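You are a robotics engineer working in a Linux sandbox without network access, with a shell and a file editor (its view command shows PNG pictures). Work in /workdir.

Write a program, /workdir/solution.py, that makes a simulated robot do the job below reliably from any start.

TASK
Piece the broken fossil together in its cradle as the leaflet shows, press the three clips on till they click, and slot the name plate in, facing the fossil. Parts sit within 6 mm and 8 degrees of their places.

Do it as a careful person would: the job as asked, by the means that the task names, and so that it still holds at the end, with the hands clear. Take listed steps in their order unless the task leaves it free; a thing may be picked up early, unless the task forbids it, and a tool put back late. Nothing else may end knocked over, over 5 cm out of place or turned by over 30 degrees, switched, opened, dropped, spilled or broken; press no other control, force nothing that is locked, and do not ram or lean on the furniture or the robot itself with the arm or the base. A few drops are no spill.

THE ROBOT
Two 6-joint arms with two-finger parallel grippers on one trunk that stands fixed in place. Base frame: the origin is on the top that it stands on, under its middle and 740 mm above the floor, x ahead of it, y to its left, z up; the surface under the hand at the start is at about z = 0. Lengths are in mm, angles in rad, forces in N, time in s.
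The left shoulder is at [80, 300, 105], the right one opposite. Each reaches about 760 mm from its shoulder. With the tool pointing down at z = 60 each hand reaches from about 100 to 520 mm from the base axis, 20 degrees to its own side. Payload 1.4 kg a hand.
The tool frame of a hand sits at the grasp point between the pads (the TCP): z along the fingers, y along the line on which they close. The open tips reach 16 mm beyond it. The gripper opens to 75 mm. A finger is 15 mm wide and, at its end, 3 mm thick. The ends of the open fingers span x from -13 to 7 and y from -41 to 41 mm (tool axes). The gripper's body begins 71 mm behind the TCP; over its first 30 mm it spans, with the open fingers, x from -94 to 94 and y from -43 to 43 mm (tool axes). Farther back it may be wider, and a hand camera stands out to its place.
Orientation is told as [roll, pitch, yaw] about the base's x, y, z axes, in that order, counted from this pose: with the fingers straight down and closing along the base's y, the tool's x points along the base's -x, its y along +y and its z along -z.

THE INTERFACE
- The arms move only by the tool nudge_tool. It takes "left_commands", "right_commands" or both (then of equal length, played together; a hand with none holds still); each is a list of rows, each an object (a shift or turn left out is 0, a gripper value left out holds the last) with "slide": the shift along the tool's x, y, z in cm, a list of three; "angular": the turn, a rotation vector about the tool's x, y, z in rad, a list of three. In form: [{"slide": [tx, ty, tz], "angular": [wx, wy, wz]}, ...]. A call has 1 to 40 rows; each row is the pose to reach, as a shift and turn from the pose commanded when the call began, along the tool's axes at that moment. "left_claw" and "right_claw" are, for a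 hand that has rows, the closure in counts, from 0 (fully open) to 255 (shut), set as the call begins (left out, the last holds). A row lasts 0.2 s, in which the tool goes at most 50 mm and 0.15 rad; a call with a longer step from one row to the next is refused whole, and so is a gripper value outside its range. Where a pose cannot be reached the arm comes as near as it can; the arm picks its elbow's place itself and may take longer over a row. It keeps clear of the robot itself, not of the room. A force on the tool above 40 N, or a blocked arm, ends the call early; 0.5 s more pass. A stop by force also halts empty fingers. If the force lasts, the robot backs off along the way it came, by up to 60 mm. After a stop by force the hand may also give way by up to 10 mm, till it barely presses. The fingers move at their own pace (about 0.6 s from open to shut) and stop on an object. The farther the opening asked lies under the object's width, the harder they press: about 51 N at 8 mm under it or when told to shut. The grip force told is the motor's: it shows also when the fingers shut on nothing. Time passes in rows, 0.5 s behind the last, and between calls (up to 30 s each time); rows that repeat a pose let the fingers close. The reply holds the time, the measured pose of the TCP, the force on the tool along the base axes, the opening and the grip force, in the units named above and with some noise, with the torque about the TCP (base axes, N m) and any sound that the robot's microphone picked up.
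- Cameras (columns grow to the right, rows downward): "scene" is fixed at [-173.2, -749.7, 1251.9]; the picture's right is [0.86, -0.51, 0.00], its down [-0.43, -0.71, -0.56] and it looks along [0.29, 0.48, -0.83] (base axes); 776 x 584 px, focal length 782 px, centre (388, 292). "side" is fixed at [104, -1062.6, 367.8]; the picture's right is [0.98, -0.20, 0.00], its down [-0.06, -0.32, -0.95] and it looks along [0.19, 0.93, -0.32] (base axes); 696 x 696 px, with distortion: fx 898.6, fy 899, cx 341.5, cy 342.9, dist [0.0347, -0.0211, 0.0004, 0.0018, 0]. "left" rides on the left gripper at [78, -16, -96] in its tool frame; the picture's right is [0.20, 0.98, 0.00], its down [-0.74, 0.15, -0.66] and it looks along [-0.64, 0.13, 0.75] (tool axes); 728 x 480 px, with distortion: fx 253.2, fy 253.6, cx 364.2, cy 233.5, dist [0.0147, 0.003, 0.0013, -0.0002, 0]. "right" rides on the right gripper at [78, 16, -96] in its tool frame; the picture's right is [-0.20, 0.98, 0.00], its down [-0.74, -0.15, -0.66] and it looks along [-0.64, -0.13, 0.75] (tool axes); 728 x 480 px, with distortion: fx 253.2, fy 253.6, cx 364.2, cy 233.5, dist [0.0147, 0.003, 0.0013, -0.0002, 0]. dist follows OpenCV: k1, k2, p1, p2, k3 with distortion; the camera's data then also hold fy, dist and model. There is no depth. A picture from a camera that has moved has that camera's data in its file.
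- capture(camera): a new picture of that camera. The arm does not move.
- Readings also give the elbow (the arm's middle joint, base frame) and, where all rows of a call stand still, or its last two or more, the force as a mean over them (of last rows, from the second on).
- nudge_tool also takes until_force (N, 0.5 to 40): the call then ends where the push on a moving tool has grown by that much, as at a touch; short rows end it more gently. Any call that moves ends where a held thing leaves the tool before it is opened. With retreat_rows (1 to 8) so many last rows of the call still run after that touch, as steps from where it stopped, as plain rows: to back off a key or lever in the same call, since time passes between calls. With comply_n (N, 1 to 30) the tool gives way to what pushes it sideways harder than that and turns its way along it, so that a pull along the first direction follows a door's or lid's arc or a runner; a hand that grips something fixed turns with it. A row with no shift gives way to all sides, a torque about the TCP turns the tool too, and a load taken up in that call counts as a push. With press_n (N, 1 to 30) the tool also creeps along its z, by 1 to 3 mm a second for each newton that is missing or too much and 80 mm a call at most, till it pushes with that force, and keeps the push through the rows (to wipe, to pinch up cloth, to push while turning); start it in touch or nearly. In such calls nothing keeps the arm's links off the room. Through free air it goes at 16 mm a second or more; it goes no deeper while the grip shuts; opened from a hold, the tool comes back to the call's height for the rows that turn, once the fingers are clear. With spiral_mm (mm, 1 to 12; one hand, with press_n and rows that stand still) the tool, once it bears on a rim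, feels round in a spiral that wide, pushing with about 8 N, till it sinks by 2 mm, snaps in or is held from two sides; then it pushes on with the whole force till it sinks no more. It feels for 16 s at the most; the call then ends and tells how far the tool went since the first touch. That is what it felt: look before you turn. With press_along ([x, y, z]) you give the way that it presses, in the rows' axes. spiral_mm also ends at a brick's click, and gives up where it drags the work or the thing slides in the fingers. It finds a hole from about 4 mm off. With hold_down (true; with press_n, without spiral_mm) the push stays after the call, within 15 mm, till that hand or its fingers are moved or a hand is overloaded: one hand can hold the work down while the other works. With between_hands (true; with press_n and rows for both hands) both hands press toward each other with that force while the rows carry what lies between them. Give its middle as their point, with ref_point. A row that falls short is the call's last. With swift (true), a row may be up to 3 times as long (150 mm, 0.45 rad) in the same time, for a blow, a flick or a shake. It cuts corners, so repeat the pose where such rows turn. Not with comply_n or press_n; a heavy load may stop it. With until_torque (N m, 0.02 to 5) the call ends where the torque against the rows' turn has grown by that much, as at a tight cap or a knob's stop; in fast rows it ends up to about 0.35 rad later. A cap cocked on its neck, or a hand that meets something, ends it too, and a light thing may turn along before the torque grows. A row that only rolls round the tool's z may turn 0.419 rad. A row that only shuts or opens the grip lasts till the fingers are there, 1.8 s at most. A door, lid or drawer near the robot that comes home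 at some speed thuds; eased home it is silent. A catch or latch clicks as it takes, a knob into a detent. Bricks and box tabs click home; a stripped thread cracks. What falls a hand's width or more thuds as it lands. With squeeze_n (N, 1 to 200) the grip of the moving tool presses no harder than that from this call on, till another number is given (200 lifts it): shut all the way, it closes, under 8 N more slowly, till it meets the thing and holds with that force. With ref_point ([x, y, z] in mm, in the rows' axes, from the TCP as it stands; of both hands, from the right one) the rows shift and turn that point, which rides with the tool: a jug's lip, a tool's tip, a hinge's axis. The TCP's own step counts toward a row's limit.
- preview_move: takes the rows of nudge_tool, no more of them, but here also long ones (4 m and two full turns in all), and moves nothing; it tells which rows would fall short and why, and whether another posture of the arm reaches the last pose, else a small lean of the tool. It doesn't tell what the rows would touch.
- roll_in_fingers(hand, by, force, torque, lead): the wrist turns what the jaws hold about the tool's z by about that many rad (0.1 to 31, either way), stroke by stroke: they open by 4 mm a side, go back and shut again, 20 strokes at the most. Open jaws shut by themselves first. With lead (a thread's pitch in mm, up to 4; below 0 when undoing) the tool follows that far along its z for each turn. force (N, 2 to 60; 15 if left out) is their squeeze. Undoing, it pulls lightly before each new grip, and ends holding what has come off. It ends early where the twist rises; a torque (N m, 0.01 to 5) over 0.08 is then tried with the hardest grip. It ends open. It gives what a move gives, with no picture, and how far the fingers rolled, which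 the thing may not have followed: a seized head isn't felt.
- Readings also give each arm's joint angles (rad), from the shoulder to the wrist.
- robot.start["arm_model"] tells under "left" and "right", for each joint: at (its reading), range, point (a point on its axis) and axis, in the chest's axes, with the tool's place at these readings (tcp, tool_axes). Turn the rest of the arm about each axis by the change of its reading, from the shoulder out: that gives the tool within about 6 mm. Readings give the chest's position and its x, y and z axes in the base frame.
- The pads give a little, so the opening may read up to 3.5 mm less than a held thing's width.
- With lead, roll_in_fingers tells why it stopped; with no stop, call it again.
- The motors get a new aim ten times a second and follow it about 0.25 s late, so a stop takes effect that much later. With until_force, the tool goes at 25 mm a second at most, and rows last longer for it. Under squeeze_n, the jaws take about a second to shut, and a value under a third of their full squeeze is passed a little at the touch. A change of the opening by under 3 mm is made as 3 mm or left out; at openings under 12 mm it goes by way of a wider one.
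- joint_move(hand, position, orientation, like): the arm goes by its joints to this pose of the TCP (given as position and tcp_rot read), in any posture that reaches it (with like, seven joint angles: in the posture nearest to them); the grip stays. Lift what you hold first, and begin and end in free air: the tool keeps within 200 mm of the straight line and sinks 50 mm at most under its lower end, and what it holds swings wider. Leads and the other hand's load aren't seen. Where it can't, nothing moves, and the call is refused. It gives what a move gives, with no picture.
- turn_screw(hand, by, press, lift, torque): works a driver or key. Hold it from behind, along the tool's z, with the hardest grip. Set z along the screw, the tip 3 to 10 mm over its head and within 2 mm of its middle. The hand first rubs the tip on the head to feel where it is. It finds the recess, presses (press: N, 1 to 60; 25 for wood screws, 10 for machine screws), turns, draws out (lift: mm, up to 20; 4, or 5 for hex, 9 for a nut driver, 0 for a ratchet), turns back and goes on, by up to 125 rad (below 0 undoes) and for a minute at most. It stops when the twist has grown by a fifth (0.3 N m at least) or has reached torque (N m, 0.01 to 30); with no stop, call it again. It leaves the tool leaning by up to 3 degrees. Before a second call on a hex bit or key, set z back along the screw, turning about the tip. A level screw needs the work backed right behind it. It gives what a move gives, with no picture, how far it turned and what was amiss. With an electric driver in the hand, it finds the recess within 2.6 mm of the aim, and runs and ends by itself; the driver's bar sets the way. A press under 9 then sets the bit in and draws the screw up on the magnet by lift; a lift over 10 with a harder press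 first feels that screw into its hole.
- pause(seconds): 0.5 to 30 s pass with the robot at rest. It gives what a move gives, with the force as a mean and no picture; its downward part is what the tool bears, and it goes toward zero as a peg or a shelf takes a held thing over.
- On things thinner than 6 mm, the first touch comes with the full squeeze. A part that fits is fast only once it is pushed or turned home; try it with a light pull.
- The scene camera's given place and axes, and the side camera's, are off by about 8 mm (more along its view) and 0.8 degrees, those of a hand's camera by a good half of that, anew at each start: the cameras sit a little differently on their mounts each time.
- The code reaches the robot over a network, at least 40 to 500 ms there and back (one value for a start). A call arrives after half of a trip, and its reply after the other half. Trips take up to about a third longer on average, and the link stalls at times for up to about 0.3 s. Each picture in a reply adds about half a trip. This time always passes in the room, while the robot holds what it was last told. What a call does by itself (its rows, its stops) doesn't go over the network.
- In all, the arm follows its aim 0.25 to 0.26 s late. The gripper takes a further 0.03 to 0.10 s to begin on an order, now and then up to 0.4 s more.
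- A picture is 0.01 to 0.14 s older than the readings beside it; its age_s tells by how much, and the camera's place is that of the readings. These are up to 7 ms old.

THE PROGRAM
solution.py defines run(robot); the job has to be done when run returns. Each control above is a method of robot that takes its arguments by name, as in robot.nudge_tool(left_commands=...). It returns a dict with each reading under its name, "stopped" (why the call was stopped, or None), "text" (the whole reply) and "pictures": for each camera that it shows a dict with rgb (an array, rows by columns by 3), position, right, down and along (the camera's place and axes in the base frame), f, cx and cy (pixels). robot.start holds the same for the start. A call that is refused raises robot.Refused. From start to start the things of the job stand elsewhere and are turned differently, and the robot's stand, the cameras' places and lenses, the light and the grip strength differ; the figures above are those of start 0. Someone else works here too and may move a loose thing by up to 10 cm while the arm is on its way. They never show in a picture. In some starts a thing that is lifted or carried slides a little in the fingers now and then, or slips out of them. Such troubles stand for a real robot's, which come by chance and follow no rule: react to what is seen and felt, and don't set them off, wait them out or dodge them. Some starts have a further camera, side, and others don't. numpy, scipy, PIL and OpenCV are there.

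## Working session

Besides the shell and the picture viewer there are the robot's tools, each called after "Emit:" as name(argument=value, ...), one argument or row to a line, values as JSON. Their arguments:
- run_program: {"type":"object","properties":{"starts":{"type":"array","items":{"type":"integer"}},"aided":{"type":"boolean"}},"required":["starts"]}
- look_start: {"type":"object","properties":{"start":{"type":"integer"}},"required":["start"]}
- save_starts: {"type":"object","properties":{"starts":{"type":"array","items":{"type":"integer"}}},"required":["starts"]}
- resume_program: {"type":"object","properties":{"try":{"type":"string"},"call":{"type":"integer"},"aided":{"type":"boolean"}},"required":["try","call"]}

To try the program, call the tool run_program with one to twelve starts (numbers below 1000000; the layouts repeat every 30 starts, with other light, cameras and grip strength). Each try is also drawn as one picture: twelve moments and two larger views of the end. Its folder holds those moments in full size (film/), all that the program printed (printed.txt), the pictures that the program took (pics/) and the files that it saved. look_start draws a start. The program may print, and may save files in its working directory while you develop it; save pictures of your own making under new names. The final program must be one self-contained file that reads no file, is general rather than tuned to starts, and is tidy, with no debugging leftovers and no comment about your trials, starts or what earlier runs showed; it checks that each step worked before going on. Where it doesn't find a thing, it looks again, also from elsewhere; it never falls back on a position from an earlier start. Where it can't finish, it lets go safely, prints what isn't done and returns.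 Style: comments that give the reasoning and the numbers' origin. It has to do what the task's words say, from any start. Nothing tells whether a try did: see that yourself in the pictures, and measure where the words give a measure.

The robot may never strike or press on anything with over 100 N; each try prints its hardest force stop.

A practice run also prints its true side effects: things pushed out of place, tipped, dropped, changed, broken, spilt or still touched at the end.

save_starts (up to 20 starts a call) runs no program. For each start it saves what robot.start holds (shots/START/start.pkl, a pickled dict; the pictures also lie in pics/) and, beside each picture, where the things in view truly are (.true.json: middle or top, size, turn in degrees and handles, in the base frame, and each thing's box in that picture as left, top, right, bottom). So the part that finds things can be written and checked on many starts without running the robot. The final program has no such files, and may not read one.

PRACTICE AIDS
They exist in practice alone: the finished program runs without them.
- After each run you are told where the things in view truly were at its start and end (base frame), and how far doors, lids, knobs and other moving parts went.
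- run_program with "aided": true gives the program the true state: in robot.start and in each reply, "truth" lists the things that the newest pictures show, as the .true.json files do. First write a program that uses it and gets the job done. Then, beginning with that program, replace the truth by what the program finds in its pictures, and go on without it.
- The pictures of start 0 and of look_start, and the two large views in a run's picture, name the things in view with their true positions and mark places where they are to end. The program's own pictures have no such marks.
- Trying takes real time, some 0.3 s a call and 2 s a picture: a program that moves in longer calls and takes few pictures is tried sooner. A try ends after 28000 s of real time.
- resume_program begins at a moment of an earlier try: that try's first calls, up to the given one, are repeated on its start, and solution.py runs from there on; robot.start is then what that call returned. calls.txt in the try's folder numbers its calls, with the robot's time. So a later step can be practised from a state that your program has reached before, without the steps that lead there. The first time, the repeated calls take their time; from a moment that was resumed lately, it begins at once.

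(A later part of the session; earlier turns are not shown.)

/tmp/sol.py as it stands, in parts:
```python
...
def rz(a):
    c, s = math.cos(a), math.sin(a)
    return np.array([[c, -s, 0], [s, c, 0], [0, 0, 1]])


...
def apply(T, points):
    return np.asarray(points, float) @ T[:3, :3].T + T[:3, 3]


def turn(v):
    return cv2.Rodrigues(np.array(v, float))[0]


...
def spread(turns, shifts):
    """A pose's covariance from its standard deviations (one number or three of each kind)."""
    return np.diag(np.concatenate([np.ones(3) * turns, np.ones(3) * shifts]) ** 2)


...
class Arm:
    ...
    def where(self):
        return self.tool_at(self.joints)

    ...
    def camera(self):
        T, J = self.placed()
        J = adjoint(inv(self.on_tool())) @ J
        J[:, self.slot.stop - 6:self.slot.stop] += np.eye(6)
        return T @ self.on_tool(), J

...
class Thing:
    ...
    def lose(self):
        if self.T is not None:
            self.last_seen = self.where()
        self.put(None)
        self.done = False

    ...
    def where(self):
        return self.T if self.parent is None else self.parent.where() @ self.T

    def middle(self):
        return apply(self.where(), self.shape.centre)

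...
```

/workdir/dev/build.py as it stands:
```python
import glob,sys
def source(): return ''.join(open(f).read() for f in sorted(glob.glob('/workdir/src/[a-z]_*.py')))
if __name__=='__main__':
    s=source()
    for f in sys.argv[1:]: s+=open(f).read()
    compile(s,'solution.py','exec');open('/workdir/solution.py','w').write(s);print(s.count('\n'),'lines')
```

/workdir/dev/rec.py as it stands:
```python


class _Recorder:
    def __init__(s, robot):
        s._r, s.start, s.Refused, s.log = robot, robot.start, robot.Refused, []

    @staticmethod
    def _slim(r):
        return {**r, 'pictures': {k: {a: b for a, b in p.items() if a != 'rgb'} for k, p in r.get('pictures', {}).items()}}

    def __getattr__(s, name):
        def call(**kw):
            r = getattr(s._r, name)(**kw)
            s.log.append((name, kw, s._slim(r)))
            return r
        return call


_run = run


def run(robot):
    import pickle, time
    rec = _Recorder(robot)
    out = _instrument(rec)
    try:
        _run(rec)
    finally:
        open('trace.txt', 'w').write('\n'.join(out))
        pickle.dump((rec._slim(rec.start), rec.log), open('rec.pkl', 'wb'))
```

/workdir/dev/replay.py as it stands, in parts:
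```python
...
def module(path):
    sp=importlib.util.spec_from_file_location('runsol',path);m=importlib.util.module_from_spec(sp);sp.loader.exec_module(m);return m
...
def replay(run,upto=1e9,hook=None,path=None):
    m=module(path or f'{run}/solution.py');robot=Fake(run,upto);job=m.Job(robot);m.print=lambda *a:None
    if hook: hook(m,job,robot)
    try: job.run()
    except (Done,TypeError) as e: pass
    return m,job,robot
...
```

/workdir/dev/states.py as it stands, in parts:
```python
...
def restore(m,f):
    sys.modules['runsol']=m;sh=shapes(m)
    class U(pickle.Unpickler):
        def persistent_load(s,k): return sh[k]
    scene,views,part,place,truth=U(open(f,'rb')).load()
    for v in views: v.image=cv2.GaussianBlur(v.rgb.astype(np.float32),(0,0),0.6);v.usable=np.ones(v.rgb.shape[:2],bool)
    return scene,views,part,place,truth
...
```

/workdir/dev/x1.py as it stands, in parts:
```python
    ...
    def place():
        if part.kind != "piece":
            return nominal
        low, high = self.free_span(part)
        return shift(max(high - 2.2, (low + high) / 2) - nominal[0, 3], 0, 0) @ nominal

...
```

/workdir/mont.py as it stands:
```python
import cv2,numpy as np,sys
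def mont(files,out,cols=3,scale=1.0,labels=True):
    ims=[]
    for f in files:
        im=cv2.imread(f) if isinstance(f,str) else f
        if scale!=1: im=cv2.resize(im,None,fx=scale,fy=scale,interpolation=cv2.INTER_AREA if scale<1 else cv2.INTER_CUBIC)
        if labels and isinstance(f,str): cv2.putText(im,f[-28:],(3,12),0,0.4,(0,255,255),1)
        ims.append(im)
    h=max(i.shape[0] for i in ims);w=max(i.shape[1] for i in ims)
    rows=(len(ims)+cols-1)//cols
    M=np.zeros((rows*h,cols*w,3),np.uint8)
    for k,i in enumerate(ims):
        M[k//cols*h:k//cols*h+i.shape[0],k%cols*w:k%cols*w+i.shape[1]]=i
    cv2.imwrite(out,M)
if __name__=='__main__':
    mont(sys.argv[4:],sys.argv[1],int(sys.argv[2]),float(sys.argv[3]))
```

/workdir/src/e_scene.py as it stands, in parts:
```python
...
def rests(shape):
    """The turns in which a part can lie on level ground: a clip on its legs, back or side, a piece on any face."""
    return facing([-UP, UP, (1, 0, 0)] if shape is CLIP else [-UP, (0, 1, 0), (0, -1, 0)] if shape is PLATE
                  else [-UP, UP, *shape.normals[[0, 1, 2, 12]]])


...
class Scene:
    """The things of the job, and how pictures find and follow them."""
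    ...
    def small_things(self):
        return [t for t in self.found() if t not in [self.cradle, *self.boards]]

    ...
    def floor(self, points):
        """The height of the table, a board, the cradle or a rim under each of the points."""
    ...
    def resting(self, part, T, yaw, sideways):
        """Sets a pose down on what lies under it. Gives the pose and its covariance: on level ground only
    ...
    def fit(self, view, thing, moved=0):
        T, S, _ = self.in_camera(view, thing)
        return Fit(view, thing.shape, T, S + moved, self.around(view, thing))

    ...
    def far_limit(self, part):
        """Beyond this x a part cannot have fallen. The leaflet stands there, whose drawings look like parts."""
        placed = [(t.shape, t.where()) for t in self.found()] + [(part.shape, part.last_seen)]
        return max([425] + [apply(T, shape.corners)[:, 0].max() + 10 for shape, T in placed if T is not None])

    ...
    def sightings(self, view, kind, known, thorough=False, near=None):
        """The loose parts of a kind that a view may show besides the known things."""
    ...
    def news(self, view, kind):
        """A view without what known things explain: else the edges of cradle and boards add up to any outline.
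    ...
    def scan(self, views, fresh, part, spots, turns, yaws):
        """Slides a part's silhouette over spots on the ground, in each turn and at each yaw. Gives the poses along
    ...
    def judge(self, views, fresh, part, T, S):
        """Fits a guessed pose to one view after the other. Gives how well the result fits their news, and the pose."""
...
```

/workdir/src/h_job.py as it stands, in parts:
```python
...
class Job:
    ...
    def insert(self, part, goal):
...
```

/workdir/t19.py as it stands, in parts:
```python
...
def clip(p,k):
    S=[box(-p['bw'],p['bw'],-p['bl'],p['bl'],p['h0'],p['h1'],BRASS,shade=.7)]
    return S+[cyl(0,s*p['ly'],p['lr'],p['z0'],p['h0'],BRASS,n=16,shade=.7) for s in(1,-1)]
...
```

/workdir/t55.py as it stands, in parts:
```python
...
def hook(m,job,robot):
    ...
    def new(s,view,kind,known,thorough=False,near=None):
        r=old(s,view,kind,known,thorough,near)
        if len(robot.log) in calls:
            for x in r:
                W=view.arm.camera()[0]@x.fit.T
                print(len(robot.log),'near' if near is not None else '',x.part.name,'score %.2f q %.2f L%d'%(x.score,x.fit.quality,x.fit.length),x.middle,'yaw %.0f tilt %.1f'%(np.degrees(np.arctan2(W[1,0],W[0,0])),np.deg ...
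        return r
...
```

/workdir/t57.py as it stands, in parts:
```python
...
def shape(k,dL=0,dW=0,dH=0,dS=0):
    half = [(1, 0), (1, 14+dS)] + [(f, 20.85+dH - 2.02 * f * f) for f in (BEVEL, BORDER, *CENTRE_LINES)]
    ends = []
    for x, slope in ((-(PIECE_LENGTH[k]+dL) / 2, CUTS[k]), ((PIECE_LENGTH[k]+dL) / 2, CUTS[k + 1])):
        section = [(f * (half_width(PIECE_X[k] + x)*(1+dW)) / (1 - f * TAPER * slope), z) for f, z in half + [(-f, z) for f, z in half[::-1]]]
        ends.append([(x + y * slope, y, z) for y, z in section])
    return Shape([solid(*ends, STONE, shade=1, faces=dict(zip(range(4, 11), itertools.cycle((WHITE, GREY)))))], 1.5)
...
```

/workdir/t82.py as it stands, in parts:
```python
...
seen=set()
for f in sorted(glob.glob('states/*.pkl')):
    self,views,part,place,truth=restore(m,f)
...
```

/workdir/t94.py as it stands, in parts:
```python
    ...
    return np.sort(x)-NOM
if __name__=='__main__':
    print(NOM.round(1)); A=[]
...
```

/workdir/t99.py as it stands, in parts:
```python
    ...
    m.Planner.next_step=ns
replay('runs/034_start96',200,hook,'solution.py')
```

```bash
cd /workdir && cat > t100.py <<'E'
import sys,time; sys.path.insert(0,'dev')
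from replay import *
import multiprocessing as mp
def one(first):
    out=[]
    def hook(m,job,robot):
        views=[]
        old=m.Job.look_at
        def look_at(s,*a):
            v=old(s,*a)
            if v is not None and len(robot.log)>first: views.append(v)
            if len(views)==3:
                sc=s.scene; part=sc.pieces[8]; part.lose(); place=np.array([458,379,10.])
                spots = place + np.mgrid[-70:71:2.5, -70:71:2.5, :1].reshape(3, -1).T
                spots[:, 0] = np.minimum(spots[:, 0], max(sc.far_limit(part), place[0] + 10))
                fresh = [sc.news(view, part.kind) for view in sc.replay(views)]
                guesses, promise = sc.scan(views, fresh, part, spots, m.rests(part.shape), 30)
                tries = [sc.judge(views, fresh, part, *sc.resting(part, T, 0.1, 2.5)) for T in guesses]
                def row(n,sco,T):
                    sk=m.apply(T,part.shape.skin)
                    out.append('%d %s %.2f %s up %s x %s gap %.1f'%(first,n,sco,m.apply(T,part.shape.centre),T[2,:3],T[:3,0],(sk[:,2]-sc.floor(sk)).min()))
                for sco,T in sorted(tries,key=lambda t:-t[0])[:3]: row('rest',sco,T)
                guesses, _ = sc.scan(views, fresh, part, spots[np.argsort(-promise)[:400]], m.WEDGED, 20)
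                tries = [sc.judge(views, fresh, part, T, m.spread(0.15, 3)) for T in guesses]
                for sco,T in sorted(tries,key=lambda t:-t[0])[:5]: row('wedged',sco,T)
                raise Done
            return v
        m.Job.look_at=look_at
    replay('runs/034_start96',200,hook)
    return out
if __name__=='__main__':
    print(mp.cpu_count())
    with mp.Pool(3) as p:
        for o in p.map(one,[99,107,115]): print('\n'.join(o)); print()
E
OMP_NUM_THREADS=1 timeout 578 python t100.py
```

```text
2
99 rest 0.63 [462.   379.69  22.66] up [ 0.03  1.   -0.03] x [-0.26  0.97  0.03] gap -1.1
99 rest 0.60 [467.87 378.61  23.64] up [-0.09 -0.99 -0.13] x [ 0.11 -0.99 -0.09] gap -2.3
99 rest 0.59 [467.9  378.59  23.84] up [-0.09 -0.99 -0.13] x [ 0.11 -0.99 -0.09] gap -2.1
99 wedged 0.60 [461.67 380.42  21.21] up [ 0.   -1.   -0.05] x [ 0.26 -0.97  0.  ] gap -3.1
99 wedged 0.59 [457.61 374.81  26.08] up [ 0.07  0.89 -0.46] x [ 0.06 -1.    0.07] gap 3.1
99 wedged 0.58 [459.08 375.45  18.99] up [ 0.01 -0.76 -0.65] x [-0.05  1.    0.01] gap -2.3
99 wedged 0.58 [456.83 378.86  16.72] up [-0.62 -0.1  -0.78] x [ 0.77  0.16 -0.62] gap -2.9
99 wedged 0.58 [460.41 378.37  13.83] up [ 0.79  0.02 -0.62] x [-0.62 -0.06  0.79] gap -5.3

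107 rest 0.62 [462.04 379.85  11.88] up [ 0.04  0.06 -1.  ] x [-1.   -0.08  0.04] gap -9.8
107 rest 0.60 [460.25 379.44  11.31] up [-0.03  0.04 -1.  ] x [ 0.98  0.18 -0.03] gap 0.4
107 rest 0.59 [460.05 379.48   4.98] up [-0.1   0.09 -0.99] x [ 0.98  0.16 -0.1 ] gap -7.6
107 wedged 0.62 [457.57 378.57  17.67] up [-0.48 -0.08 -0.87] x [ 0.86  0.18 -0.48] gap 0.0
107 wedged 0.62 [455.85 378.25  14.44] up [ 0.38  0.28 -0.88] x [-0.9  -0.2   0.38] gap -6.6
107 wedged 0.60 [460.49 379.01  13.05] up [ 0.79  0.02 -0.61] x [-0.61 -0.07  0.79] gap -6.0
107 wedged 0.58 [458.34 378.68  15.9 ] up [ 0.46 -0.07 -0.88] x [0.88 0.13 0.46] gap -0.3
107 wedged 0.57 [458.72 378.02  22.33] up [-0.67 -0.03 -0.75] x [ 0.73  0.16 -0.67] gap 3.2

115 rest 0.59 [463.32 376.65  18.72] up [ 0.1  -0.99 -0.14] x [ 0.23 -0.97  0.1 ] gap -5.6
115 rest 0.59 [468.56 379.63  11.21] up [ 1.   -0.02 -0.04] x [ 0.04 -0.01  1.  ] gap -5.5
115 rest 0.59 [461.19 379.52  10.92] up [-0.04  0.02 -1.  ] x [ 0.98  0.2  -0.04] gap -0.2
115 wedged 0.64 [461.66 378.76  17.34] up [ 0.79  0.02 -0.62] x [-0.61 -0.08  0.79] gap -1.8
115 wedged 0.62 [461.53 378.86  15.02] up [ 0.81  0.01 -0.59] x [-0.58 -0.07  0.81] gap -3.9
115 wedged 0.61 [457.62 376.03  21.82] up [-0.59 -0.08  0.81] x [ 0.8   0.14 -0.59] gap 1.6
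115 wedged 0.60 [461.03 378.9   15.8 ] up [-0.85  0.09  0.51] x [ 0.5   0.15 -0.85] gap -6.3
115 wedged 0.58 [461.58 379.37  17.26] up [ 0.32  0.08 -0.95] x [-0.94 -0.1   0.32] gap 0.5
```

```bash
cd /workdir && cat > t101.py <<'E'
import sys,time; sys.path.insert(0,'dev')
from replay import *
def hook(m,job,robot):
    views=[]
    old=m.Job.look_at
    def look_at(s,*a):
        v=old(s,*a)
        if v is not None and len(robot.log)>91: views.append(v)
        if v is not None and len(views) in (3,6,9):
            sc=s.scene; part=sc.pieces[8]; part.lose()
            keep=m.ASLANT
            m.ASLANT=keep+[m.turn(0.75*m.rz(a)[:,0]) for a in np.arange(10)*np.pi/5]
            for view in sc.replay(views[-3:]):
                t=time.time()
                for g in sc.sightings(view,'piece',sc.small_things(),True,near=np.array([458,379,15.])):
                    T=view.arm.camera()[0]@g.fit.T
                    print(len(robot.log),g.part.name[:7],'score %.2f q %.2f'%(g.score,g.fit.quality),g.middle,T[2,:3],T[:3,0])
                print('  --',round(time.time()-t,1))
            m.ASLANT=keep
            if len(views)==9: raise Done
        return v
    m.Job.look_at=look_at
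replay('runs/034_start96',200,hook)
E
timeout 578 python t101.py
```

```text
97 piece 1 score 0.47 q 0.61 [463.31 378.38  13.97] [-0.66 -0.01  0.75] [ 0.74  0.14 -0.66]
97 piece 2 score 0.36 q 0.58 [454.15 375.95  27.69] [-0.73 -0.01  0.69] [ 0.67  0.14 -0.73]
97 piece 8 score 0.16 q 0.48 [459.61 375.32  27.04] [-0.62 -0.03  0.79] [ 0.38 -0.69 -0.62]
  -- 0.9
97 piece 1 score 0.71 q 0.65 [455.23 374.94  14.02] [-0.65 -0.02  0.76] [ 0.75  0.14 -0.65]
97 piece 2 score 0.46 q 0.54 [460.69 378.16  21.44] [-0.63 -0.1   0.77] [ 0.76  0.17 -0.63]
97 piece 1 score 0.50 q 0.61 [454.48 379.58  26.14] [-0.61  0.13  0.78] [ 0.78  0.16 -0.61]
97 piece 2 score 0.21 q 0.48 [459.79 377.9   20.99] [-0.42 -0.06  0.91] [ 0.88  0.24 -0.42]
  -- 1.1
97 piece 1 score 0.83 q 0.70 [453.87 378.29  13.49] [-0.63  0.03  0.77] [ 0.76  0.16 -0.63]
97 piece 1 score 0.82 q 0.70 [453.85 378.35  13.39] [-0.63  0.04  0.78] [ 0.76  0.16 -0.63]
97 piece 1 score 0.74 q 0.64 [454.69 377.68  15.17] [-0.62 -0.01  0.79] [ 0.77  0.15 -0.62]
97 piece 1 score 0.54 q 0.57 [457.83 378.87  12.84] [-0.44  0.03  0.9 ] [ 0.89  0.15 -0.44]
97 piece 1 score 0.45 q 0.51 [456.74 379.33  10.17] [-0.12  0.03  0.99] [ 0.99  0.11 -0.12]
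97 piece 1 score 0.36 q 0.47 [458.66 380.13  12.24] [0.06 0.13 0.99] [0.99 0.12 0.06]
  -- 0.9
105 piece 1 score 0.51 q 0.63 [454.12 377.96  16.  ] [-0.68  0.01  0.74] [ 0.72  0.16 -0.68]
105 piece 2 score 0.31 q 0.56 [447.82 376.87  27.31] [-0.66  0.07  0.75] [ 0.74  0.14 -0.66]
105 piece 9 score 0.10 q 0.46 [461.84 375.13  17.93] [-0.06  0.63  0.77] [-0.22  0.97 -0.06]
  -- 1.1
105 piece 1 score 0.76 q 0.67 [455.61 374.29  14.1 ] [-0.65 -0.02  0.76] [ 0.75  0.13 -0.65]
105 piece 1 score 0.57 q 0.64 [456.68 377.7   21.89] [-0.58  0.09  0.81] [ 0.8   0.19 -0.58]
105 piece 2 score 0.48 q 0.55 [461.24 377.7   21.97] [-0.63 -0.1   0.77] [ 0.76  0.16 -0.63]
105 piece 2 score 0.21 q 0.47 [460.35 377.34  21.28] [-0.42 -0.06  0.91] [ 0.88  0.24 -0.42]
  -- 0.8
105 piece 1 score 0.92 q 0.72 [454.29 377.92  13.77] [-0.62  0.03  0.78] [ 0.77  0.16 -0.62]
105 piece 1 score 0.89 q 0.72 [454.24 377.85  14.31] [-0.64  0.03  0.77] [ 0.76  0.16 -0.64]
105 piece 1 score 0.83 q 0.72 [454.21 377.92  14.26] [-0.64  0.04  0.77] [ 0.75  0.16 -0.64]
105 piece 1 score 0.54 q 0.57 [458.25 378.42  13.21] [-0.38  0.03  0.92] [ 0.91  0.15 -0.38]
105 piece 1 score 0.43 q 0.52 [456.56 378.96  10.71] [-0.11  0.04  0.99] [ 0.99  0.12 -0.11]
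105 piece 1 score 0.30 q 0.46 [459.21 379.78  13.6 ] [0.06 0.15 0.99] [0.99 0.12 0.06]
  -- 0.9
113 piece 1 score 0.46 q 0.61 [450.32 377.52  22.27] [-0.82  0.05  0.58] [ 0.56  0.14 -0.82]
113 piece 2 score 0.27 q 0.53 [449.83 376.91  29.88] [-0.64  0.05  0.77] [ 0.76  0.14 -0.64]
113 piece 8 score 0.16 q 0.48 [461.08 382.27  22.96] [-0.21  0.63  0.75] [ 0.02  0.98 -0.21]
  -- 0.8
113 piece 1 score 0.67 q 0.65 [456.02 374.43  14.5 ] [-0.65 -0.02  0.76] [ 0.75  0.13 -0.65]
113 piece 1 score 0.52 q 0.62 [455.06 378.81  26.1 ] [-0.61  0.13  0.78] [ 0.78  0.15 -0.61]
113 piece 1 score 0.56 q 0.65 [456.47 375.2   15.8 ] [-0.62  0.    0.78] [ 0.77  0.15 -0.62]
113 piece 2 score 0.37 q 0.50 [461.78 377.94  22.52] [-0.7  -0.11  0.71] [ 0.71  0.13 -0.7 ]
  -- 0.9
113 piece 1 score 0.89 q 0.71 [454.62 377.93  14.18] [-0.63  0.03  0.78] [ 0.76  0.16 -0.63]
113 piece 1 score 0.83 q 0.70 [454.6  378.    14.06] [-0.63  0.04  0.78] [ 0.76  0.16 -0.63]
113 piece 1 score 0.61 q 0.57 [457.02 376.21  19.74] [-0.57 -0.07  0.82] [ 0.81  0.14 -0.57]
113 piece 1 score 0.55 q 0.58 [459.07 378.59  13.36] [-0.54  0.04  0.84] [ 0.83  0.16 -0.54]
113 piece 1 score 0.33 q 0.46 [459.27 378.9   10.87] [0. 0. 1.] [1.  0.1 0. ]
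  -- 0.8
```

```bash
cd /workdir && for d in runs/0[1-3]*; do [ -f $d/trace.txt ] && [ -f $d/rec.pkl ] && awk -v d=$d '/FIND /{k=$3} /FALLEN/{ if(k=="piece") {n=n" "$1} } END{ if(n!="") print d, n }' $d/trace.txt; done | cut -c1-100; grep -c "def sightings(self, view, kind, known, thorough=False, near=None)" runs/0[1-3]*/solution.py | grep ':1' | cut -d_ -f1 | sort -u | tr '\n' ' '
```

```text
runs/017_start19  226
runs/017_start24  156 166 178 209
runs/018_start40  277 304 387 406 430 454 478 504
runs/019_start48  153
runs/019_start50  54 65 92 105 145
runs/019_start51  327 353
runs/019_start52  160 178 186 192
runs/019_start55  188
runs/020_start14  52 62 98 125 393 460
runs/020_start26  53 82 90 98
runs/020_start28  238 262 354
runs/020_start29  268 274 280
runs/020_start50  84 125 133 240 265
runs/020_start51  327 335 344 373
runs/021_start63  304
runs/021_start66  180 220 227 234 240 282 289 309 348 355 362 368 408 415 422 429
runs/023_start66  131
runs/024_start91  209
runs/033_start117  57
runs/034_start96  53
runs/035_start36  53
runs/035_start66  53
runs/011 runs/012 runs/013 runs/014 runs/015 runs/016 runs/017 runs/018 runs/019 runs/020 runs/021 runs/022 runs/023 runs/024 runs/025 runs/026 runs/027 runs/028 runs/029 runs/030 runs/031 runs/032 runs/033 runs/034 runs/035 
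```

```bash
cd /workdir && cat > t102.py <<'E'
import sys,time,re; sys.path.insert(0,'dev')
from replay import *
import multiprocessing as mp
def one(a):
    run,last=a
    def hook(m,job,robot):
        old=m.Scene.search_fallen
        def sf(sc,views,part,place,*x):
            if part.kind!='piece': return old(sc,views,part,place,*x)
            P=sc.kalman.P.copy(); E=[(a.errors.copy(),a.joints,a.opening) for a in sc.arms]
            keep=m.ASLANT
            m.ASLANT=keep+[m.turn(0.75*m.rz(a)[:,0]) for a in np.arange(10)*np.pi/5]
            res=[]
            for view in sc.replay(views):
                g=[g for g in sc.sightings(view,'piece',sc.small_things(),True) if g.part is part and abs(g.middle-place)[:2].max()<70]
                if g:
                    g=max(g,key=lambda g:g.score); T=view.arm.camera()[0]@g.fit.T
                    res.append('%.2f %s up %s'%(g.score,g.middle.round(),T[2,:3]))
            m.ASLANT=keep; sc.kalman.P=P
            for a,e in zip(sc.arms,E): a.errors,a.joints,a.opening=e
            old(sc,views,part,place,*x)
            print(run[5:],len(robot.log),'FALLEN',None if part.T is None else '%s up %s'%(part.middle().round(),part.where()[2,:3]),'|',' ; '.join(res),flush=True)
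        m.Scene.search_fallen=sf
    try: replay(run,last+1,hook)
    except Exception as e: print(run,'ERR',repr(e)[:80],flush=True)
if __name__=='__main__':
    jobs=[('017_start19',226),('017_start24',209),('018_start40',504),('019_start48',153),('019_start50',145),('019_start51',353),('019_start52',192),('019_start55',188),('020_start14',125),('020_start26',98),('020_start28',354),('020_start29',280),('020_start50',265),('021_start63',304),('021_start66',240),('023_start66',131),('024_start91',209),('033_start117',57),('035_start66',53)]
    with mp.Pool(2) as p: p.map(one,[('runs/'+r,n) for r,n in jobs],1)
E
OMP_NUM_THREADS=1 OPENBLAS_NUM_THREADS=1 python t102.py > t102.out 2>&1; cat t102.out
```

```text
runs/017_start24 ERR AttributeError("'Scene' object has no attribute 'small_things'")
runs/017_start19 ERR AttributeError("'Scene' object has no attribute 'small_things'")
runs/019_start48 ERR AssertionError((144, 'nudge_tool', 'capture'))
runs/019_start50 ERR AssertionError((46, 'nudge_tool', 'capture'))
runs/018_start40 ERR AttributeError("'Scene' object has no attribute 'small_things'")
runs/019_start52 ERR AssertionError((153, 'nudge_tool', 'capture'))
runs/019_start51 ERR AssertionError((142, 'nudge_tool', 'capture'))
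runs/020_start14 ERR AssertionError((45, 'nudge_tool', 'capture'))
runs/019_start55 ERR AssertionError((113, 'nudge_tool', 'capture'))
runs/020_start26 ERR AssertionError((46, 'nudge_tool', 'capture'))
runs/020_start28 ERR AssertionError((130, 'nudge_tool', 'capture'))
runs/020_start29 ERR AssertionError((169, 'nudge_tool', 'capture'))
runs/020_start50 ERR AssertionError((76, 'nudge_tool', 'capture'))
runs/021_start63 ERR AttributeError("'Scene' object has no attribute 'small_things'")
runs/021_start66 ERR AttributeError("'Scene' object has no attribute 'small_things'")
runs/023_start66 ERR AttributeError("'Scene' object has no attribute 'small_things'")
runs/024_start91 ERR AttributeError("'Scene' object has no attribute 'small_things'")
033_start117 57 FALLEN None | 
035_start66 53 FALLEN [381. 206.  35.] up [-0.07  1.   -0.07] | 
```

```bash
cd /workdir && grep -l "search_fallen" t*.py dev/*.py | tr '\n' ' '; ls -la *.pkl */*.pkl 2>/dev/null | head; grep -n "self.bare(view, " runs/021_start66/solution.py | head; grep -n "known = " runs/021_start66/solution.py runs/018_start40/solution.py; sed -n 1,40p dev/sabotage.py
```

```text
t102.py t72.py t75.py t76.py t78.py t80.py t83.py dev/e11.py dev/e12.py dev/e16.py dev/states.py dev/trace.py -rw-r--r-- 1 agent agent    1823 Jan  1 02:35 armx.pkl
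-rw-r--r-- 1 agent agent    2598 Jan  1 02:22 cr.pkl
-rw-r--r-- 1 agent agent    2632 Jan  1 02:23 cr2.pkl
-rw-r--r-- 1 agent agent    2680 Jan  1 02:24 cr3.pkl
-rw-r--r-- 1 agent agent   13400 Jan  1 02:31 cr4.pkl
-rw-r--r-- 1 agent agent   39736 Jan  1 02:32 cr5.pkl
-rw-r--r-- 1 agent agent   39722 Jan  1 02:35 cr6.pkl
-rw-r--r-- 1 agent agent   42734 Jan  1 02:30 crfits.pkl
-rw-r--r-- 1 agent agent   38599 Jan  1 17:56 fallen/017_start19_226.pkl
-rw-r--r-- 1 agent agent   39479 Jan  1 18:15 fallen/017_start24_156.pkl
972:        hues = -np.diff(np.log(view.image[:200:4, ::4] + 4))[self.bare(view, [])[:200:4, ::4]]
990:            seen = self.from_above(view, features(self.hues(view)) * self.bare(view, others)[..., None], z, xs, near)
1073:        return (2 * match - 1) * self.bare(view, known)
1190:        usable = self.bare(view, [t for t in self.found() if t not in grounds]).astype(np.uint8)
runs/021_start66/solution.py:1087:        known = [t for t in self.found() if t not in [self.cradle, *self.boards]]
runs/021_start66/solution.py:1166:        known = [t for t in self.found() if t not in [self.cradle, *self.boards]]
runs/021_start66/solution.py:1954:        known = self.see_held(view, part) and T[2, 2] > 0.999
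runs/018_start40/solution.py:1025:        known = [t for t in self.found() if t not in [self.cradle, *self.boards]]
runs/018_start40/solution.py:1100:        known = [t for t in self.found() if t not in [self.cradle, *self.boards]]
runs/018_start40/solution.py:1824:        known = self.see_held(view, part) and T[2, 2] > 0.999


_inst0 = _instrument
def _instrument(rec, echo=False):
    out = _inst0(rec, echo)
    rng = np.random.default_rng(int(abs(rec.start['left_position'][0] * 10 + rec.start['right_position'][2] * 1000)))
    todo = {'piece %d' % rng.integers(1, 5), 'piece %d' % rng.integers(5, 10), 'clip %d' % rng.integers(1, 4), 'name pl'}
    flag = {}
    old_insert, old_travel = Job.insert, Motion.travel
    def insert(j, part, goal):
        flag['on'] = part.name[:7] in todo
        try: return old_insert(j, part, goal)
        finally: flag['on'] = False
    def travel(m, arm, goal, far=0, opening=None):
        part = m.scene.held(arm)
        if part is None or not flag.get('on'): return old_travel(m, arm, goal, far, opening)
        todo.discard(part.name[:7]); flag['on'] = False
        m.rise(arm); route = m.planner.route(arm, goal, max(far, m.planner.far_edge(arm.where()[:3, 3])))
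        a = ([arm.command] + route)[-2]; f = rng.uniform(0.45, 0.95)
        m.move(arm, route[:-1] + [a + f * (goal - a)])
        print('SABOTAGE', part.name, 'f %.2f' % f, (inv(m.scene.cradle.T) @ part.where())[:3, 3].round())
        m.move(arm, [a + min(1, f + 0.12) * (goal - a)], 20, **m.claw(arm, arm.opening + 14))
        m.shut(arm, part)
    Job.insert, Motion.travel = insert, travel
    return out
```

```bash
cd /workdir && ls fallen | tr '\n' ' '; cat dev/states.py; cat t83.py
```

```text
017_start19_226.pkl 017_start19_226.png 017_start24_156.pkl 017_start24_156.png 017_start24_166.pkl 017_start24_166.png 017_start24_178.pkl 017_start24_178.png 017_start24_209.pkl 017_start24_209.png 018_start39_348.pkl 018_start39_348.png 018_start40_277.pkl 018_start40_277.png 018_start40_304.pkl 018_start40_304.png 018_start40_387.pkl 018_start40_387.png 018_start40_406.pkl 018_start40_406.png 018_start40_430.pkl 018_start40_430.png 018_start40_454.pkl 018_start40_454.png 018_start40_478.pkl 018_start40_478.png 018_start40_504.pkl 018_start40_504.png 019_start48_153.pkl 019_start48_153.png 019_start48_510.pkl 019_start48_510.png 019_start50_105.pkl 019_start50_105.png 019_start50_145.pkl 019_start50_145.png 019_start50_54.pkl 019_start50_65.pkl 019_start50_92.pkl 019_start50_92.png 019_start51_327.pkl 019_start51_327.png 019_start51_353.pkl 019_start51_353.png 019_start52_160.pkl 019_start52_160.png 019_start52_178.pkl 019_start52_178.png 019_start52_186.pkl 019_start52_186.png 019_start52_192.pkl 019_start52_192.png 019_start52_574.pkl 019_start52_574.png 019_start53_487.pkl 019_start53_487.png 019_start55_188.pkl 019_start55_188.png 019_start55_412.pkl 019_start55_412.png 019_start55_422.pkl 019_start55_422.png 019_start55_989.pkl 019_start55_989.png 020_start14_125.pkl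 020_start14_125.png 020_start14_393.pkl 020_start14_393.png 020_start14_460.pkl 020_start14_460.png 020_start14_52.pkl 020_start14_52.png 020_start14_62.pkl 020_start14_62.png 020_start14_701.pkl 020_start14_701.png 020_start14_98.pkl 020_start14_98.png 020_start26_519.pkl 020_start26_519.png 020_start26_53.pkl 020_start26_531.pkl 020_start26_543.pkl 020_start26_553.pkl 020_start26_553.png 020_start26_624.pkl 020_start26_624.png 020_start26_647.pkl 020_start26_647.png 020_start26_687.pkl 020_start26_687.png 020_start26_705.pkl 020_start26_705.png 020_start26_82.pkl 020_start26_82.png 020_start26_90.pkl 020_start26_90.png 020_start26_98.pkl 020_start26_98.png 020_start28_238.pkl 020_start28_262.pkl 020_start28_354.pkl 020_start28_354.png 020_start28_631.pkl 020_start29_268.pkl 020_start29_268.png 020_start29_274.pkl 020_start29_274.png 020_start29_280.pkl 020_start29_280.png 020_start50_125.pkl 020_start50_133.pkl 020_start50_133.png 020_start50_240.pkl 020_start50_240.png 020_start50_265.pkl 020_start50_265.png 020_start50_719.pkl 020_start50_719.png 020_start50_84.pkl 020_start50_84.png 020_start51_327.pkl 020_start51_327.png 020_start51_335.pkl 020_start51_335.png 020_start51_344.pkl 020_start51_344.png 020_start51_373.pkl 020_start51_373.png 020_start51_681.pkl 020_start51_681.png 020_start55_469.pkl 020_start55_469.png """Dumps the job's state at each search_fallen call of a run, and loads it under the present code."""
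import sys,pickle,glob,os,types
sys.path[:0]=['/workdir/dev','/workdir']
from replay import *
def shapes(m): return [m.CRADLE,m.BOARD,m.STAND,m.CLIP,m.PLATE,*m.PIECES]
def save(m,obj,f):
    ids={id(s):k for k,s in enumerate(shapes(m))}
    class P(pickle.Pickler):
        def persistent_id(s,o): return ids.get(id(o)) if isinstance(o,m.Shape) else None
    P(open(f,'wb')).dump(obj)
def restore(m,f):
    sys.modules['runsol']=m;sh=shapes(m)
    class U(pickle.Unpickler):
        def persistent_load(s,k): return sh[k]
    scene,views,part,place,truth=U(open(f,'rb')).load()
    for v in views: v.image=cv2.GaussianBlur(v.rgb.astype(np.float32),(0,0),0.6);v.usable=np.ones(v.rgb.shape[:2],bool)
    return scene,views,part,place,truth
def dump(run):
    name=run.split('/')[-1]
    calls=[int(l.split()[0]) for l in open(run+'/trace.txt') if 'FALLEN' in l]
    if not calls: return
    def hook(m,job,robot):
        sys.modules['runsol']=m
        old=m.Scene.search_fallen
        def new(s,views,part,place):
            truth={}
            for n,k,r in robot.rec[max(0,len(robot.log)-7):len(robot.log)+60][::-1]:
                pass
            near=[t for n,k,r in robot.rec[max(0,len(robot.log)-6):len(robot.log)] if n=='capture' for t in r.get('truth',[])]
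            ims=[v.image for v in views]
            for v in views: v.image=None
            save(m,(s,views,part,place,near),'/workdir/states/%s_%d.pkl'%(name,len(robot.log)))
            for v,i in zip(views,ims): v.image=i
            return old(s,views,part,place)
        m.Scene.search_fallen=new
        m._instrument(robot);m.print=lambda *a:None
    replay(run,max(calls),hook)
if __name__=='__main__':
    os.makedirs('/workdir/states',exist_ok=True)
    for run in sys.argv[1:]:
        try: dump(run)
        except Exception as e: print(run,'ERR',repr(e)[:200])
        print(run,'done',flush=True)
"""Best judge score near the truth and away from it, for piece states."""
import sys,glob,pickle,time
sys.path[:0]=['/workdir/dev','/workdir']
from states import *
m=module('sol_dev.py')
NAME={'piece':'fossil piece','clip':'bridge clip','plate':'name plate'}
for f in sys.argv[1:]:
    self,views,part,place,truth=restore(m,f)
    if part.kind!='piece': continue
    tr=[t for t in truth if t['name']==NAME[part.kind] and t['tilt']>20]
    P=np.array([t['centre'] for t in tr]+[[9e3]*3]).reshape(-1,3)
    log=[];old=m.Scene.judge
    def judge(s,*a): r=old(s,*a);log.append(r);return r
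    m.Scene.judge=judge;t0=time.process_time()
    self.search_fallen(views,part,place);m.Scene.judge=old
    log.sort(key=lambda r:-r[0])
    d=[np.linalg.norm(P-m.apply(T,part.shape.centre),axis=1) for s,T in log]
    a=next((k for k in range(len(log)) if d[k].min()<22),None);b=next((k for k in range(len(log)) if d[k].min()>=22),None)
    near=np.linalg.norm((P-place)[:,:2],axis=1).min()
    print('%-18s'%f[7:-4],'near %4.0f'%min(near,999),'true','  -  '+' '*21 if a is None else '%.2f off %2.0f tilt %3.0f/%3.0f'%(log[a][0],d[a].min(),np.degrees(np.arccos(log[a][1][2,2].clip(-1,1))),tr[d[a].argmin()]['tilt']),
       'false','-' if b is None else '%.2f %s'%(log[b][0],m.apply(log[b][1],part.shape.centre).round()),'cpu %d'%(time.process_time()-t0),flush=True)
```

```bash
cd /workdir && ls states | wc -l && python dev/build.py dev/trace.py dev/rec.py && cp solution.py sol_dev.py && cat > t103.py <<'E'
"""Steep top readings on recorded falls, against the truth."""
import sys,glob,pickle,time
sys.path[:0]=['/workdir/dev','/workdir']
from states import *
m=module('sol_dev.py')
m.ASLANT=m.ASLANT+[m.turn(0.75*m.rz(a)[:,0]) for a in np.arange(10)*np.pi/5]
for f in sorted(glob.glob('states/*.pkl'))[int(sys.argv[1])::2]:
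    sc,views,part,place,truth=restore(m,f)
    if part.kind!='piece': continue
    tr=[t for t in truth if t['name']=='fossil piece']
    P=np.array([t['centre'] for t in tr]+[[9e3]*3]).reshape(-1,3)
    tilted=[(round(t['tilt']),int(np.linalg.norm((np.array(t['centre'])-place)[:2]))) for t in tr if t['tilt']>12]
    res=[]
    for view in sc.replay(views):
        g=[g for g in sc.sightings(view,'piece',sc.small_things(),True) if g.part is part and abs(g.middle-place)[:2].max()<70]
        if g:
            g=max(g,key=lambda g:g.score); T=view.arm.camera()[0]@g.fit.T; d=np.linalg.norm(P-g.middle,axis=1)
            res.append('%.2f off %.0f tilt %.0f/%s'%(g.score,min(d.min(),999),np.degrees(np.arccos(T[2,2].clip(-1,1))),'%.0f'%tr[d.argmin()]['tilt'] if tr else '?'))
    print('%-18s'%f[7:-4],sorted(set(tilted),key=lambda t:t[1])[:1],' ; '.join(res),flush=True)
E
export OMP_NUM_THREADS=1 OPENBLAS_NUM_THREADS=1; (python t103.py 0 > t103a.out 2>&1 &  python t103.py 1 > t103b.out 2>&1; wait); sort t103a.out t103b.out
```

```text
87
2432 lines
017_start19_226    [(90, 61)] 
017_start24_156    [(90, 48)] 
017_start24_166    [(90, 7)] 
017_start24_178    [(90, 9)] 
017_start24_209    [(90, 24)] 
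018_start40_277    [(90, 33)] 
018_start40_304    [(90, 13)] 
018_start40_387    [(180, 52)] 
018_start40_406    [(90, 60)] 
018_start40_430    [(90, 15)] 
018_start40_454    [(90, 7)] 0.35 off 5 tilt 66/90 ; 0.25 off 7 tilt 51/90
018_start40_478    [(90, 11)] 0.44 off 5 tilt 63/90
018_start40_504    [(90, 7)] 0.48 off 5 tilt 66/90 ; 0.25 off 7 tilt 49/90
019_start48_153    [(90, 60)] 
019_start50_105    [(90, 6)] 
019_start50_145    [(90, 5)] 
019_start50_54     [(180, 112)] 
019_start50_65     [(180, 14)] 
019_start50_92     [(90, 18)] 
019_start51_327    [] 
019_start51_353    [] 
019_start52_160    [(64, 48)] 
019_start52_178    [(64, 33)] 0.50 off 16 tilt 73/64
019_start52_186    [(64, 29)] 
019_start52_192    [(64, 26)] 
019_start55_188    [(90, 61)] 
020_start14_125    [(90, 11)] 
020_start14_393    [(37, 15)] 0.78 off 13 tilt 37/37 ; 0.68 off 11 tilt 37/37 ; 0.74 off 13 tilt 40/37
020_start14_460    [(37, 13)] 0.84 off 12 tilt 36/37 ; 0.68 off 10 tilt 37/37 ; 0.76 off 12 tilt 39/37
020_start14_52     [(180, 117)] 
020_start14_62     [(180, 159)] 
020_start14_98     [(180, 8)] 
020_start26_53     [(180, 85)] 
020_start26_82     [(90, 12)] 
020_start26_90     [(90, 7)] 
020_start26_98     [(90, 5)] 
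020_start28_238    [(180, 70)] 
020_start28_262    [(90, 12)] 
020_start28_354    [] 
020_start29_268    [(143, 48)] 
020_start29_274    [(143, 3)] 
020_start29_280    [(143, 5)] 
020_start50_125    [(150, 133)] 
020_start50_133    [(150, 13)] 
020_start50_240    [(180, 53)] 
020_start50_265    [(90, 18)] 
020_start50_84     [(150, 118)] 
020_start51_327    [(180, 81)] 
020_start51_335    [(180, 78)] 
020_start51_344    [(180, 5)] 
020_start51_373    [(90, 10)] 0.01 off 7 tilt 47/90
021_start66_180    [(90, 20)] 
021_start66_220    [(90, 10)] 
021_start66_227    [(90, 377)] 
021_start66_234    [(90, 137)] 
021_start66_240    [(90, 286)] 
021_start66_282    [(90, 10)] 
021_start66_289    [(90, 374)] 
021_start66_309    [(90, 353)] 
021_start66_348    [(90, 10)] 
021_start66_355    [(90, 375)] 
021_start66_362    [(90, 289)] 
021_start66_368    [(90, 156)] 
021_start66_408    [(90, 10)] 
021_start66_415    [(90, 372)] 
021_start66_422    [(90, 178)] 
021_start66_429    [(90, 561)] 
```

```bash
cd /workdir && ls dev/e2[6-9].py dev/e3*.py 2>/dev/null; diff -ru src_030 src | grep -v '^Only' | head -150; grep -n "thorough\|ASLANT" src/*.py
```

```text
dev/e26.py
dev/e27.py
dev/e28.py
dev/e29.py
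diff -ru src_030/e_scene.py src/e_scene.py
--- src_030/e_scene.py	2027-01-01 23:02:57.154668420 +0000
+++ src/e_scene.py	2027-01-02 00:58:05.990342111 +0000
@@ -387,14 +387,19 @@
         return max([425] + [apply(T, shape.corners)[:, 0].max() + 10 for shape, T in placed if T is not None])
 
     def unexplained(self, views, part):
-        """The places where most views show the colour of a part, though nothing is known there."""
+        """The places where most views show the colour of a part, though nothing is known there. Beyond the far
+        limit three views must agree closely, as a drawing on the leaflet seems to lie elsewhere from each side,
+        and such places come last."""
+        def votes(place, reach):
+            return sum(np.linalg.norm(place - spot) < reach for spot in spots)
+
         known, limit, places = self.small_things(), self.far_limit(part), []
         spots = [spot for view in self.replay(views)
-                 for spot in self.blobs(view, self.colour_map(view, part.kind, known)) if spot[0] < limit]
-        for spot in sorted(spots, key=lambda p: -sum(np.linalg.norm(p - other) < 20 for other in spots)):
-            if all(np.linalg.norm(spot - place) > 50 for place in places):
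+                 for spot in self.blobs(view, self.colour_map(view, part.kind, known))]
+        for spot in sorted(spots, key=lambda p: -votes(p, 20)):
+            if (spot[0] < limit or votes(spot, 8) >= 3) and all(np.linalg.norm(spot - p) > 50 for p in places):
                 places.append(spot)
-        return places[:4]
+        return sorted(places[:4], key=lambda p: p[0] > limit)
 
     def try_pose(self, view, part, T, S):
         """Fits a part at a guessed pose, and leaves what is known of it as it was."""
@@ -544,7 +549,7 @@
         """Looks within 70 mm of a place for a part that may lie anyhow. Its faces look much alike, so a pose
         counts only if it fits in views from several sides."""
         spots = place + np.mgrid[-70:71:2.5, -70:71:2.5, :1].reshape(3, -1).T
-        spots[:, 0] = np.minimum(spots[:, 0], self.far_limit(part))
+        spots[:, 0] = np.minimum(spots[:, 0], max(self.far_limit(part), place[0] + 10))
         fresh = [self.news(view, part.kind) for view in self.replay(views)]
         guesses, promise = self.scan(views, fresh, part, spots, rests(part.shape), 30)
         tries = [self.judge(views, fresh, part, *self.resting(part, T, 0.1, 2.5)) for T in guesses]
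diff -ru src_030/g_motion.py src/g_motion.py
--- src_030/g_motion.py	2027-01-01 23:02:57.154743940 +0000
+++ src/g_motion.py	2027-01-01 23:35:52.244171673 +0000
@@ -69,11 +69,17 @@
     def settle(self, arm, a, pace=12, **options):
         """An exact move in free air. After the shake the joints rest on their command, and so tell where that
         truly is. Stiff joints may need the move again to come within 1.5 mm."""
+        learnt = np.zeros(6)
         for _ in range(3):
             self.move(arm, [a], pace, shake=True, **options)
             arm.command = a + 0.7 * np.clip(arm.joints - a, -2 * FRICTION, 2 * FRICTION)
-            if np.linalg.norm(change(arm.tool_at(a), arm.where())[3:]) < 1.5:
-                break
+            learnt += arm.command - a
+            miss = np.linalg.norm(change(arm.tool_at(a), arm.where())[3:])
+            if miss < 1.5:
+                return
+        # A joint that is held back tells nothing of its command, and would overshoot as soon as it comes free.
+        if miss > 6:
+            arm.command = arm.command - learnt * (abs(arm.joints - a) > 3 * FRICTION)
 
     def press(self, arm, a, point, force, pace=6):
         """Goes to a posture and on by as much as makes the soft joints push on a point with a force (a vector)."""
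diff -ru src_030/h_job.py src/h_job.py
--- src_030/h_job.py	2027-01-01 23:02:57.154759040 +0000
+++ src/h_job.py	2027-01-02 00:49:33.133534428 +0000
@@ -31,6 +31,7 @@
         self.places[scene.plate] = shift(0, SLOT_Y, DECK)
         self.setbacks = 0  # how many steps in a row have failed
         self.unplanned = collections.Counter()  # how often no way was found for a part
+        self.misread = collections.Counter()  # how often a close look did not bear out a part's pose
         self.checked = False  # whether the finished fossil has been looked over
 
     # Looking
@@ -72,13 +73,18 @@
         scene.search(views, "piece", thorough=True)
 
     def search_at(self, part, place, again=True):
-        """Looks at a place from up to three sides, for a part that may have fallen over there."""
-        views, axis = [], None
+        """Looks at a place from up to three sides, for a part that may have fallen over there. In a single view
+        a leaning part can pass for an upright one, so after two misreadings only all sides together count."""
+        views, axis, wary = [], None, self.misread[part] > 1
+        if wary:
+            del self.misread[part]
         for _ in range(3):
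             view = self.look_at(place, axis)
             if view is not None:
                 views.append(view)
                 self.find_in([view])
+                if wary:
+                    part.lose()
                 axis = rz(np.pi / 3) @ (view.arm.where()[:3, 0] if axis is None else axis)
             if part.T is not None or not views:
                 return
@@ -198,6 +204,7 @@
         if part.T is None or not scene.confirm(view, part):
             part.lose()
             self.find_in([view])
+            self.misread[part] += 1
             raise Setback(f"the {part.name} is not where it was")
         hold = self.planner.hold(arm, part, part.where(), grip, LEAN_TAKING, PLAYS)
         if hold is None:
@@ -214,6 +221,7 @@
         if part.kind == "plate" and not grip.final:  # it lies flat and is thin: the tips must touch the ground
             self.motion.move(arm, [self.posture(arm, part.where() @ grip.G, -4, LEAN_TAKING + 0.04)], 3)
         self.grasp(arm, part, grip)
+        del self.misread[part]
         self.motion.rise(arm)
         self.follow_held(self.motion.look(arm), part)
 
src/e_scene.py:36:ASLANT = [turn(0.4 * rz(a)[:, 0]) for a in np.arange(6) * np.pi / 3]  # a piece that leans on a board's edge
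src/e_scene.py:443:    def sightings(self, view, kind, known, thorough=False, near=None):
src/e_scene.py:452:                guesses = [g for tilt in [np.eye(3)] + ASLANT * thorough for g in self.read_top(view, place, tilt)
src/e_scene.py:454:                guesses = sorted(guesses, key=lambda g: -g[0])[:8 if thorough else 4]
src/e_scene.py:469:    def search(self, views, kind, thorough=False):
src/e_scene.py:477:            for new in self.sightings(view, kind, known, thorough):
src/h_job.py:73:        scene.search(views, "piece", thorough=True)
src/h_job.py:93:            self.scene.search(views, "piece", thorough=True)
src/h_job.py:118:                scene.search(views, "piece", thorough=True)
```

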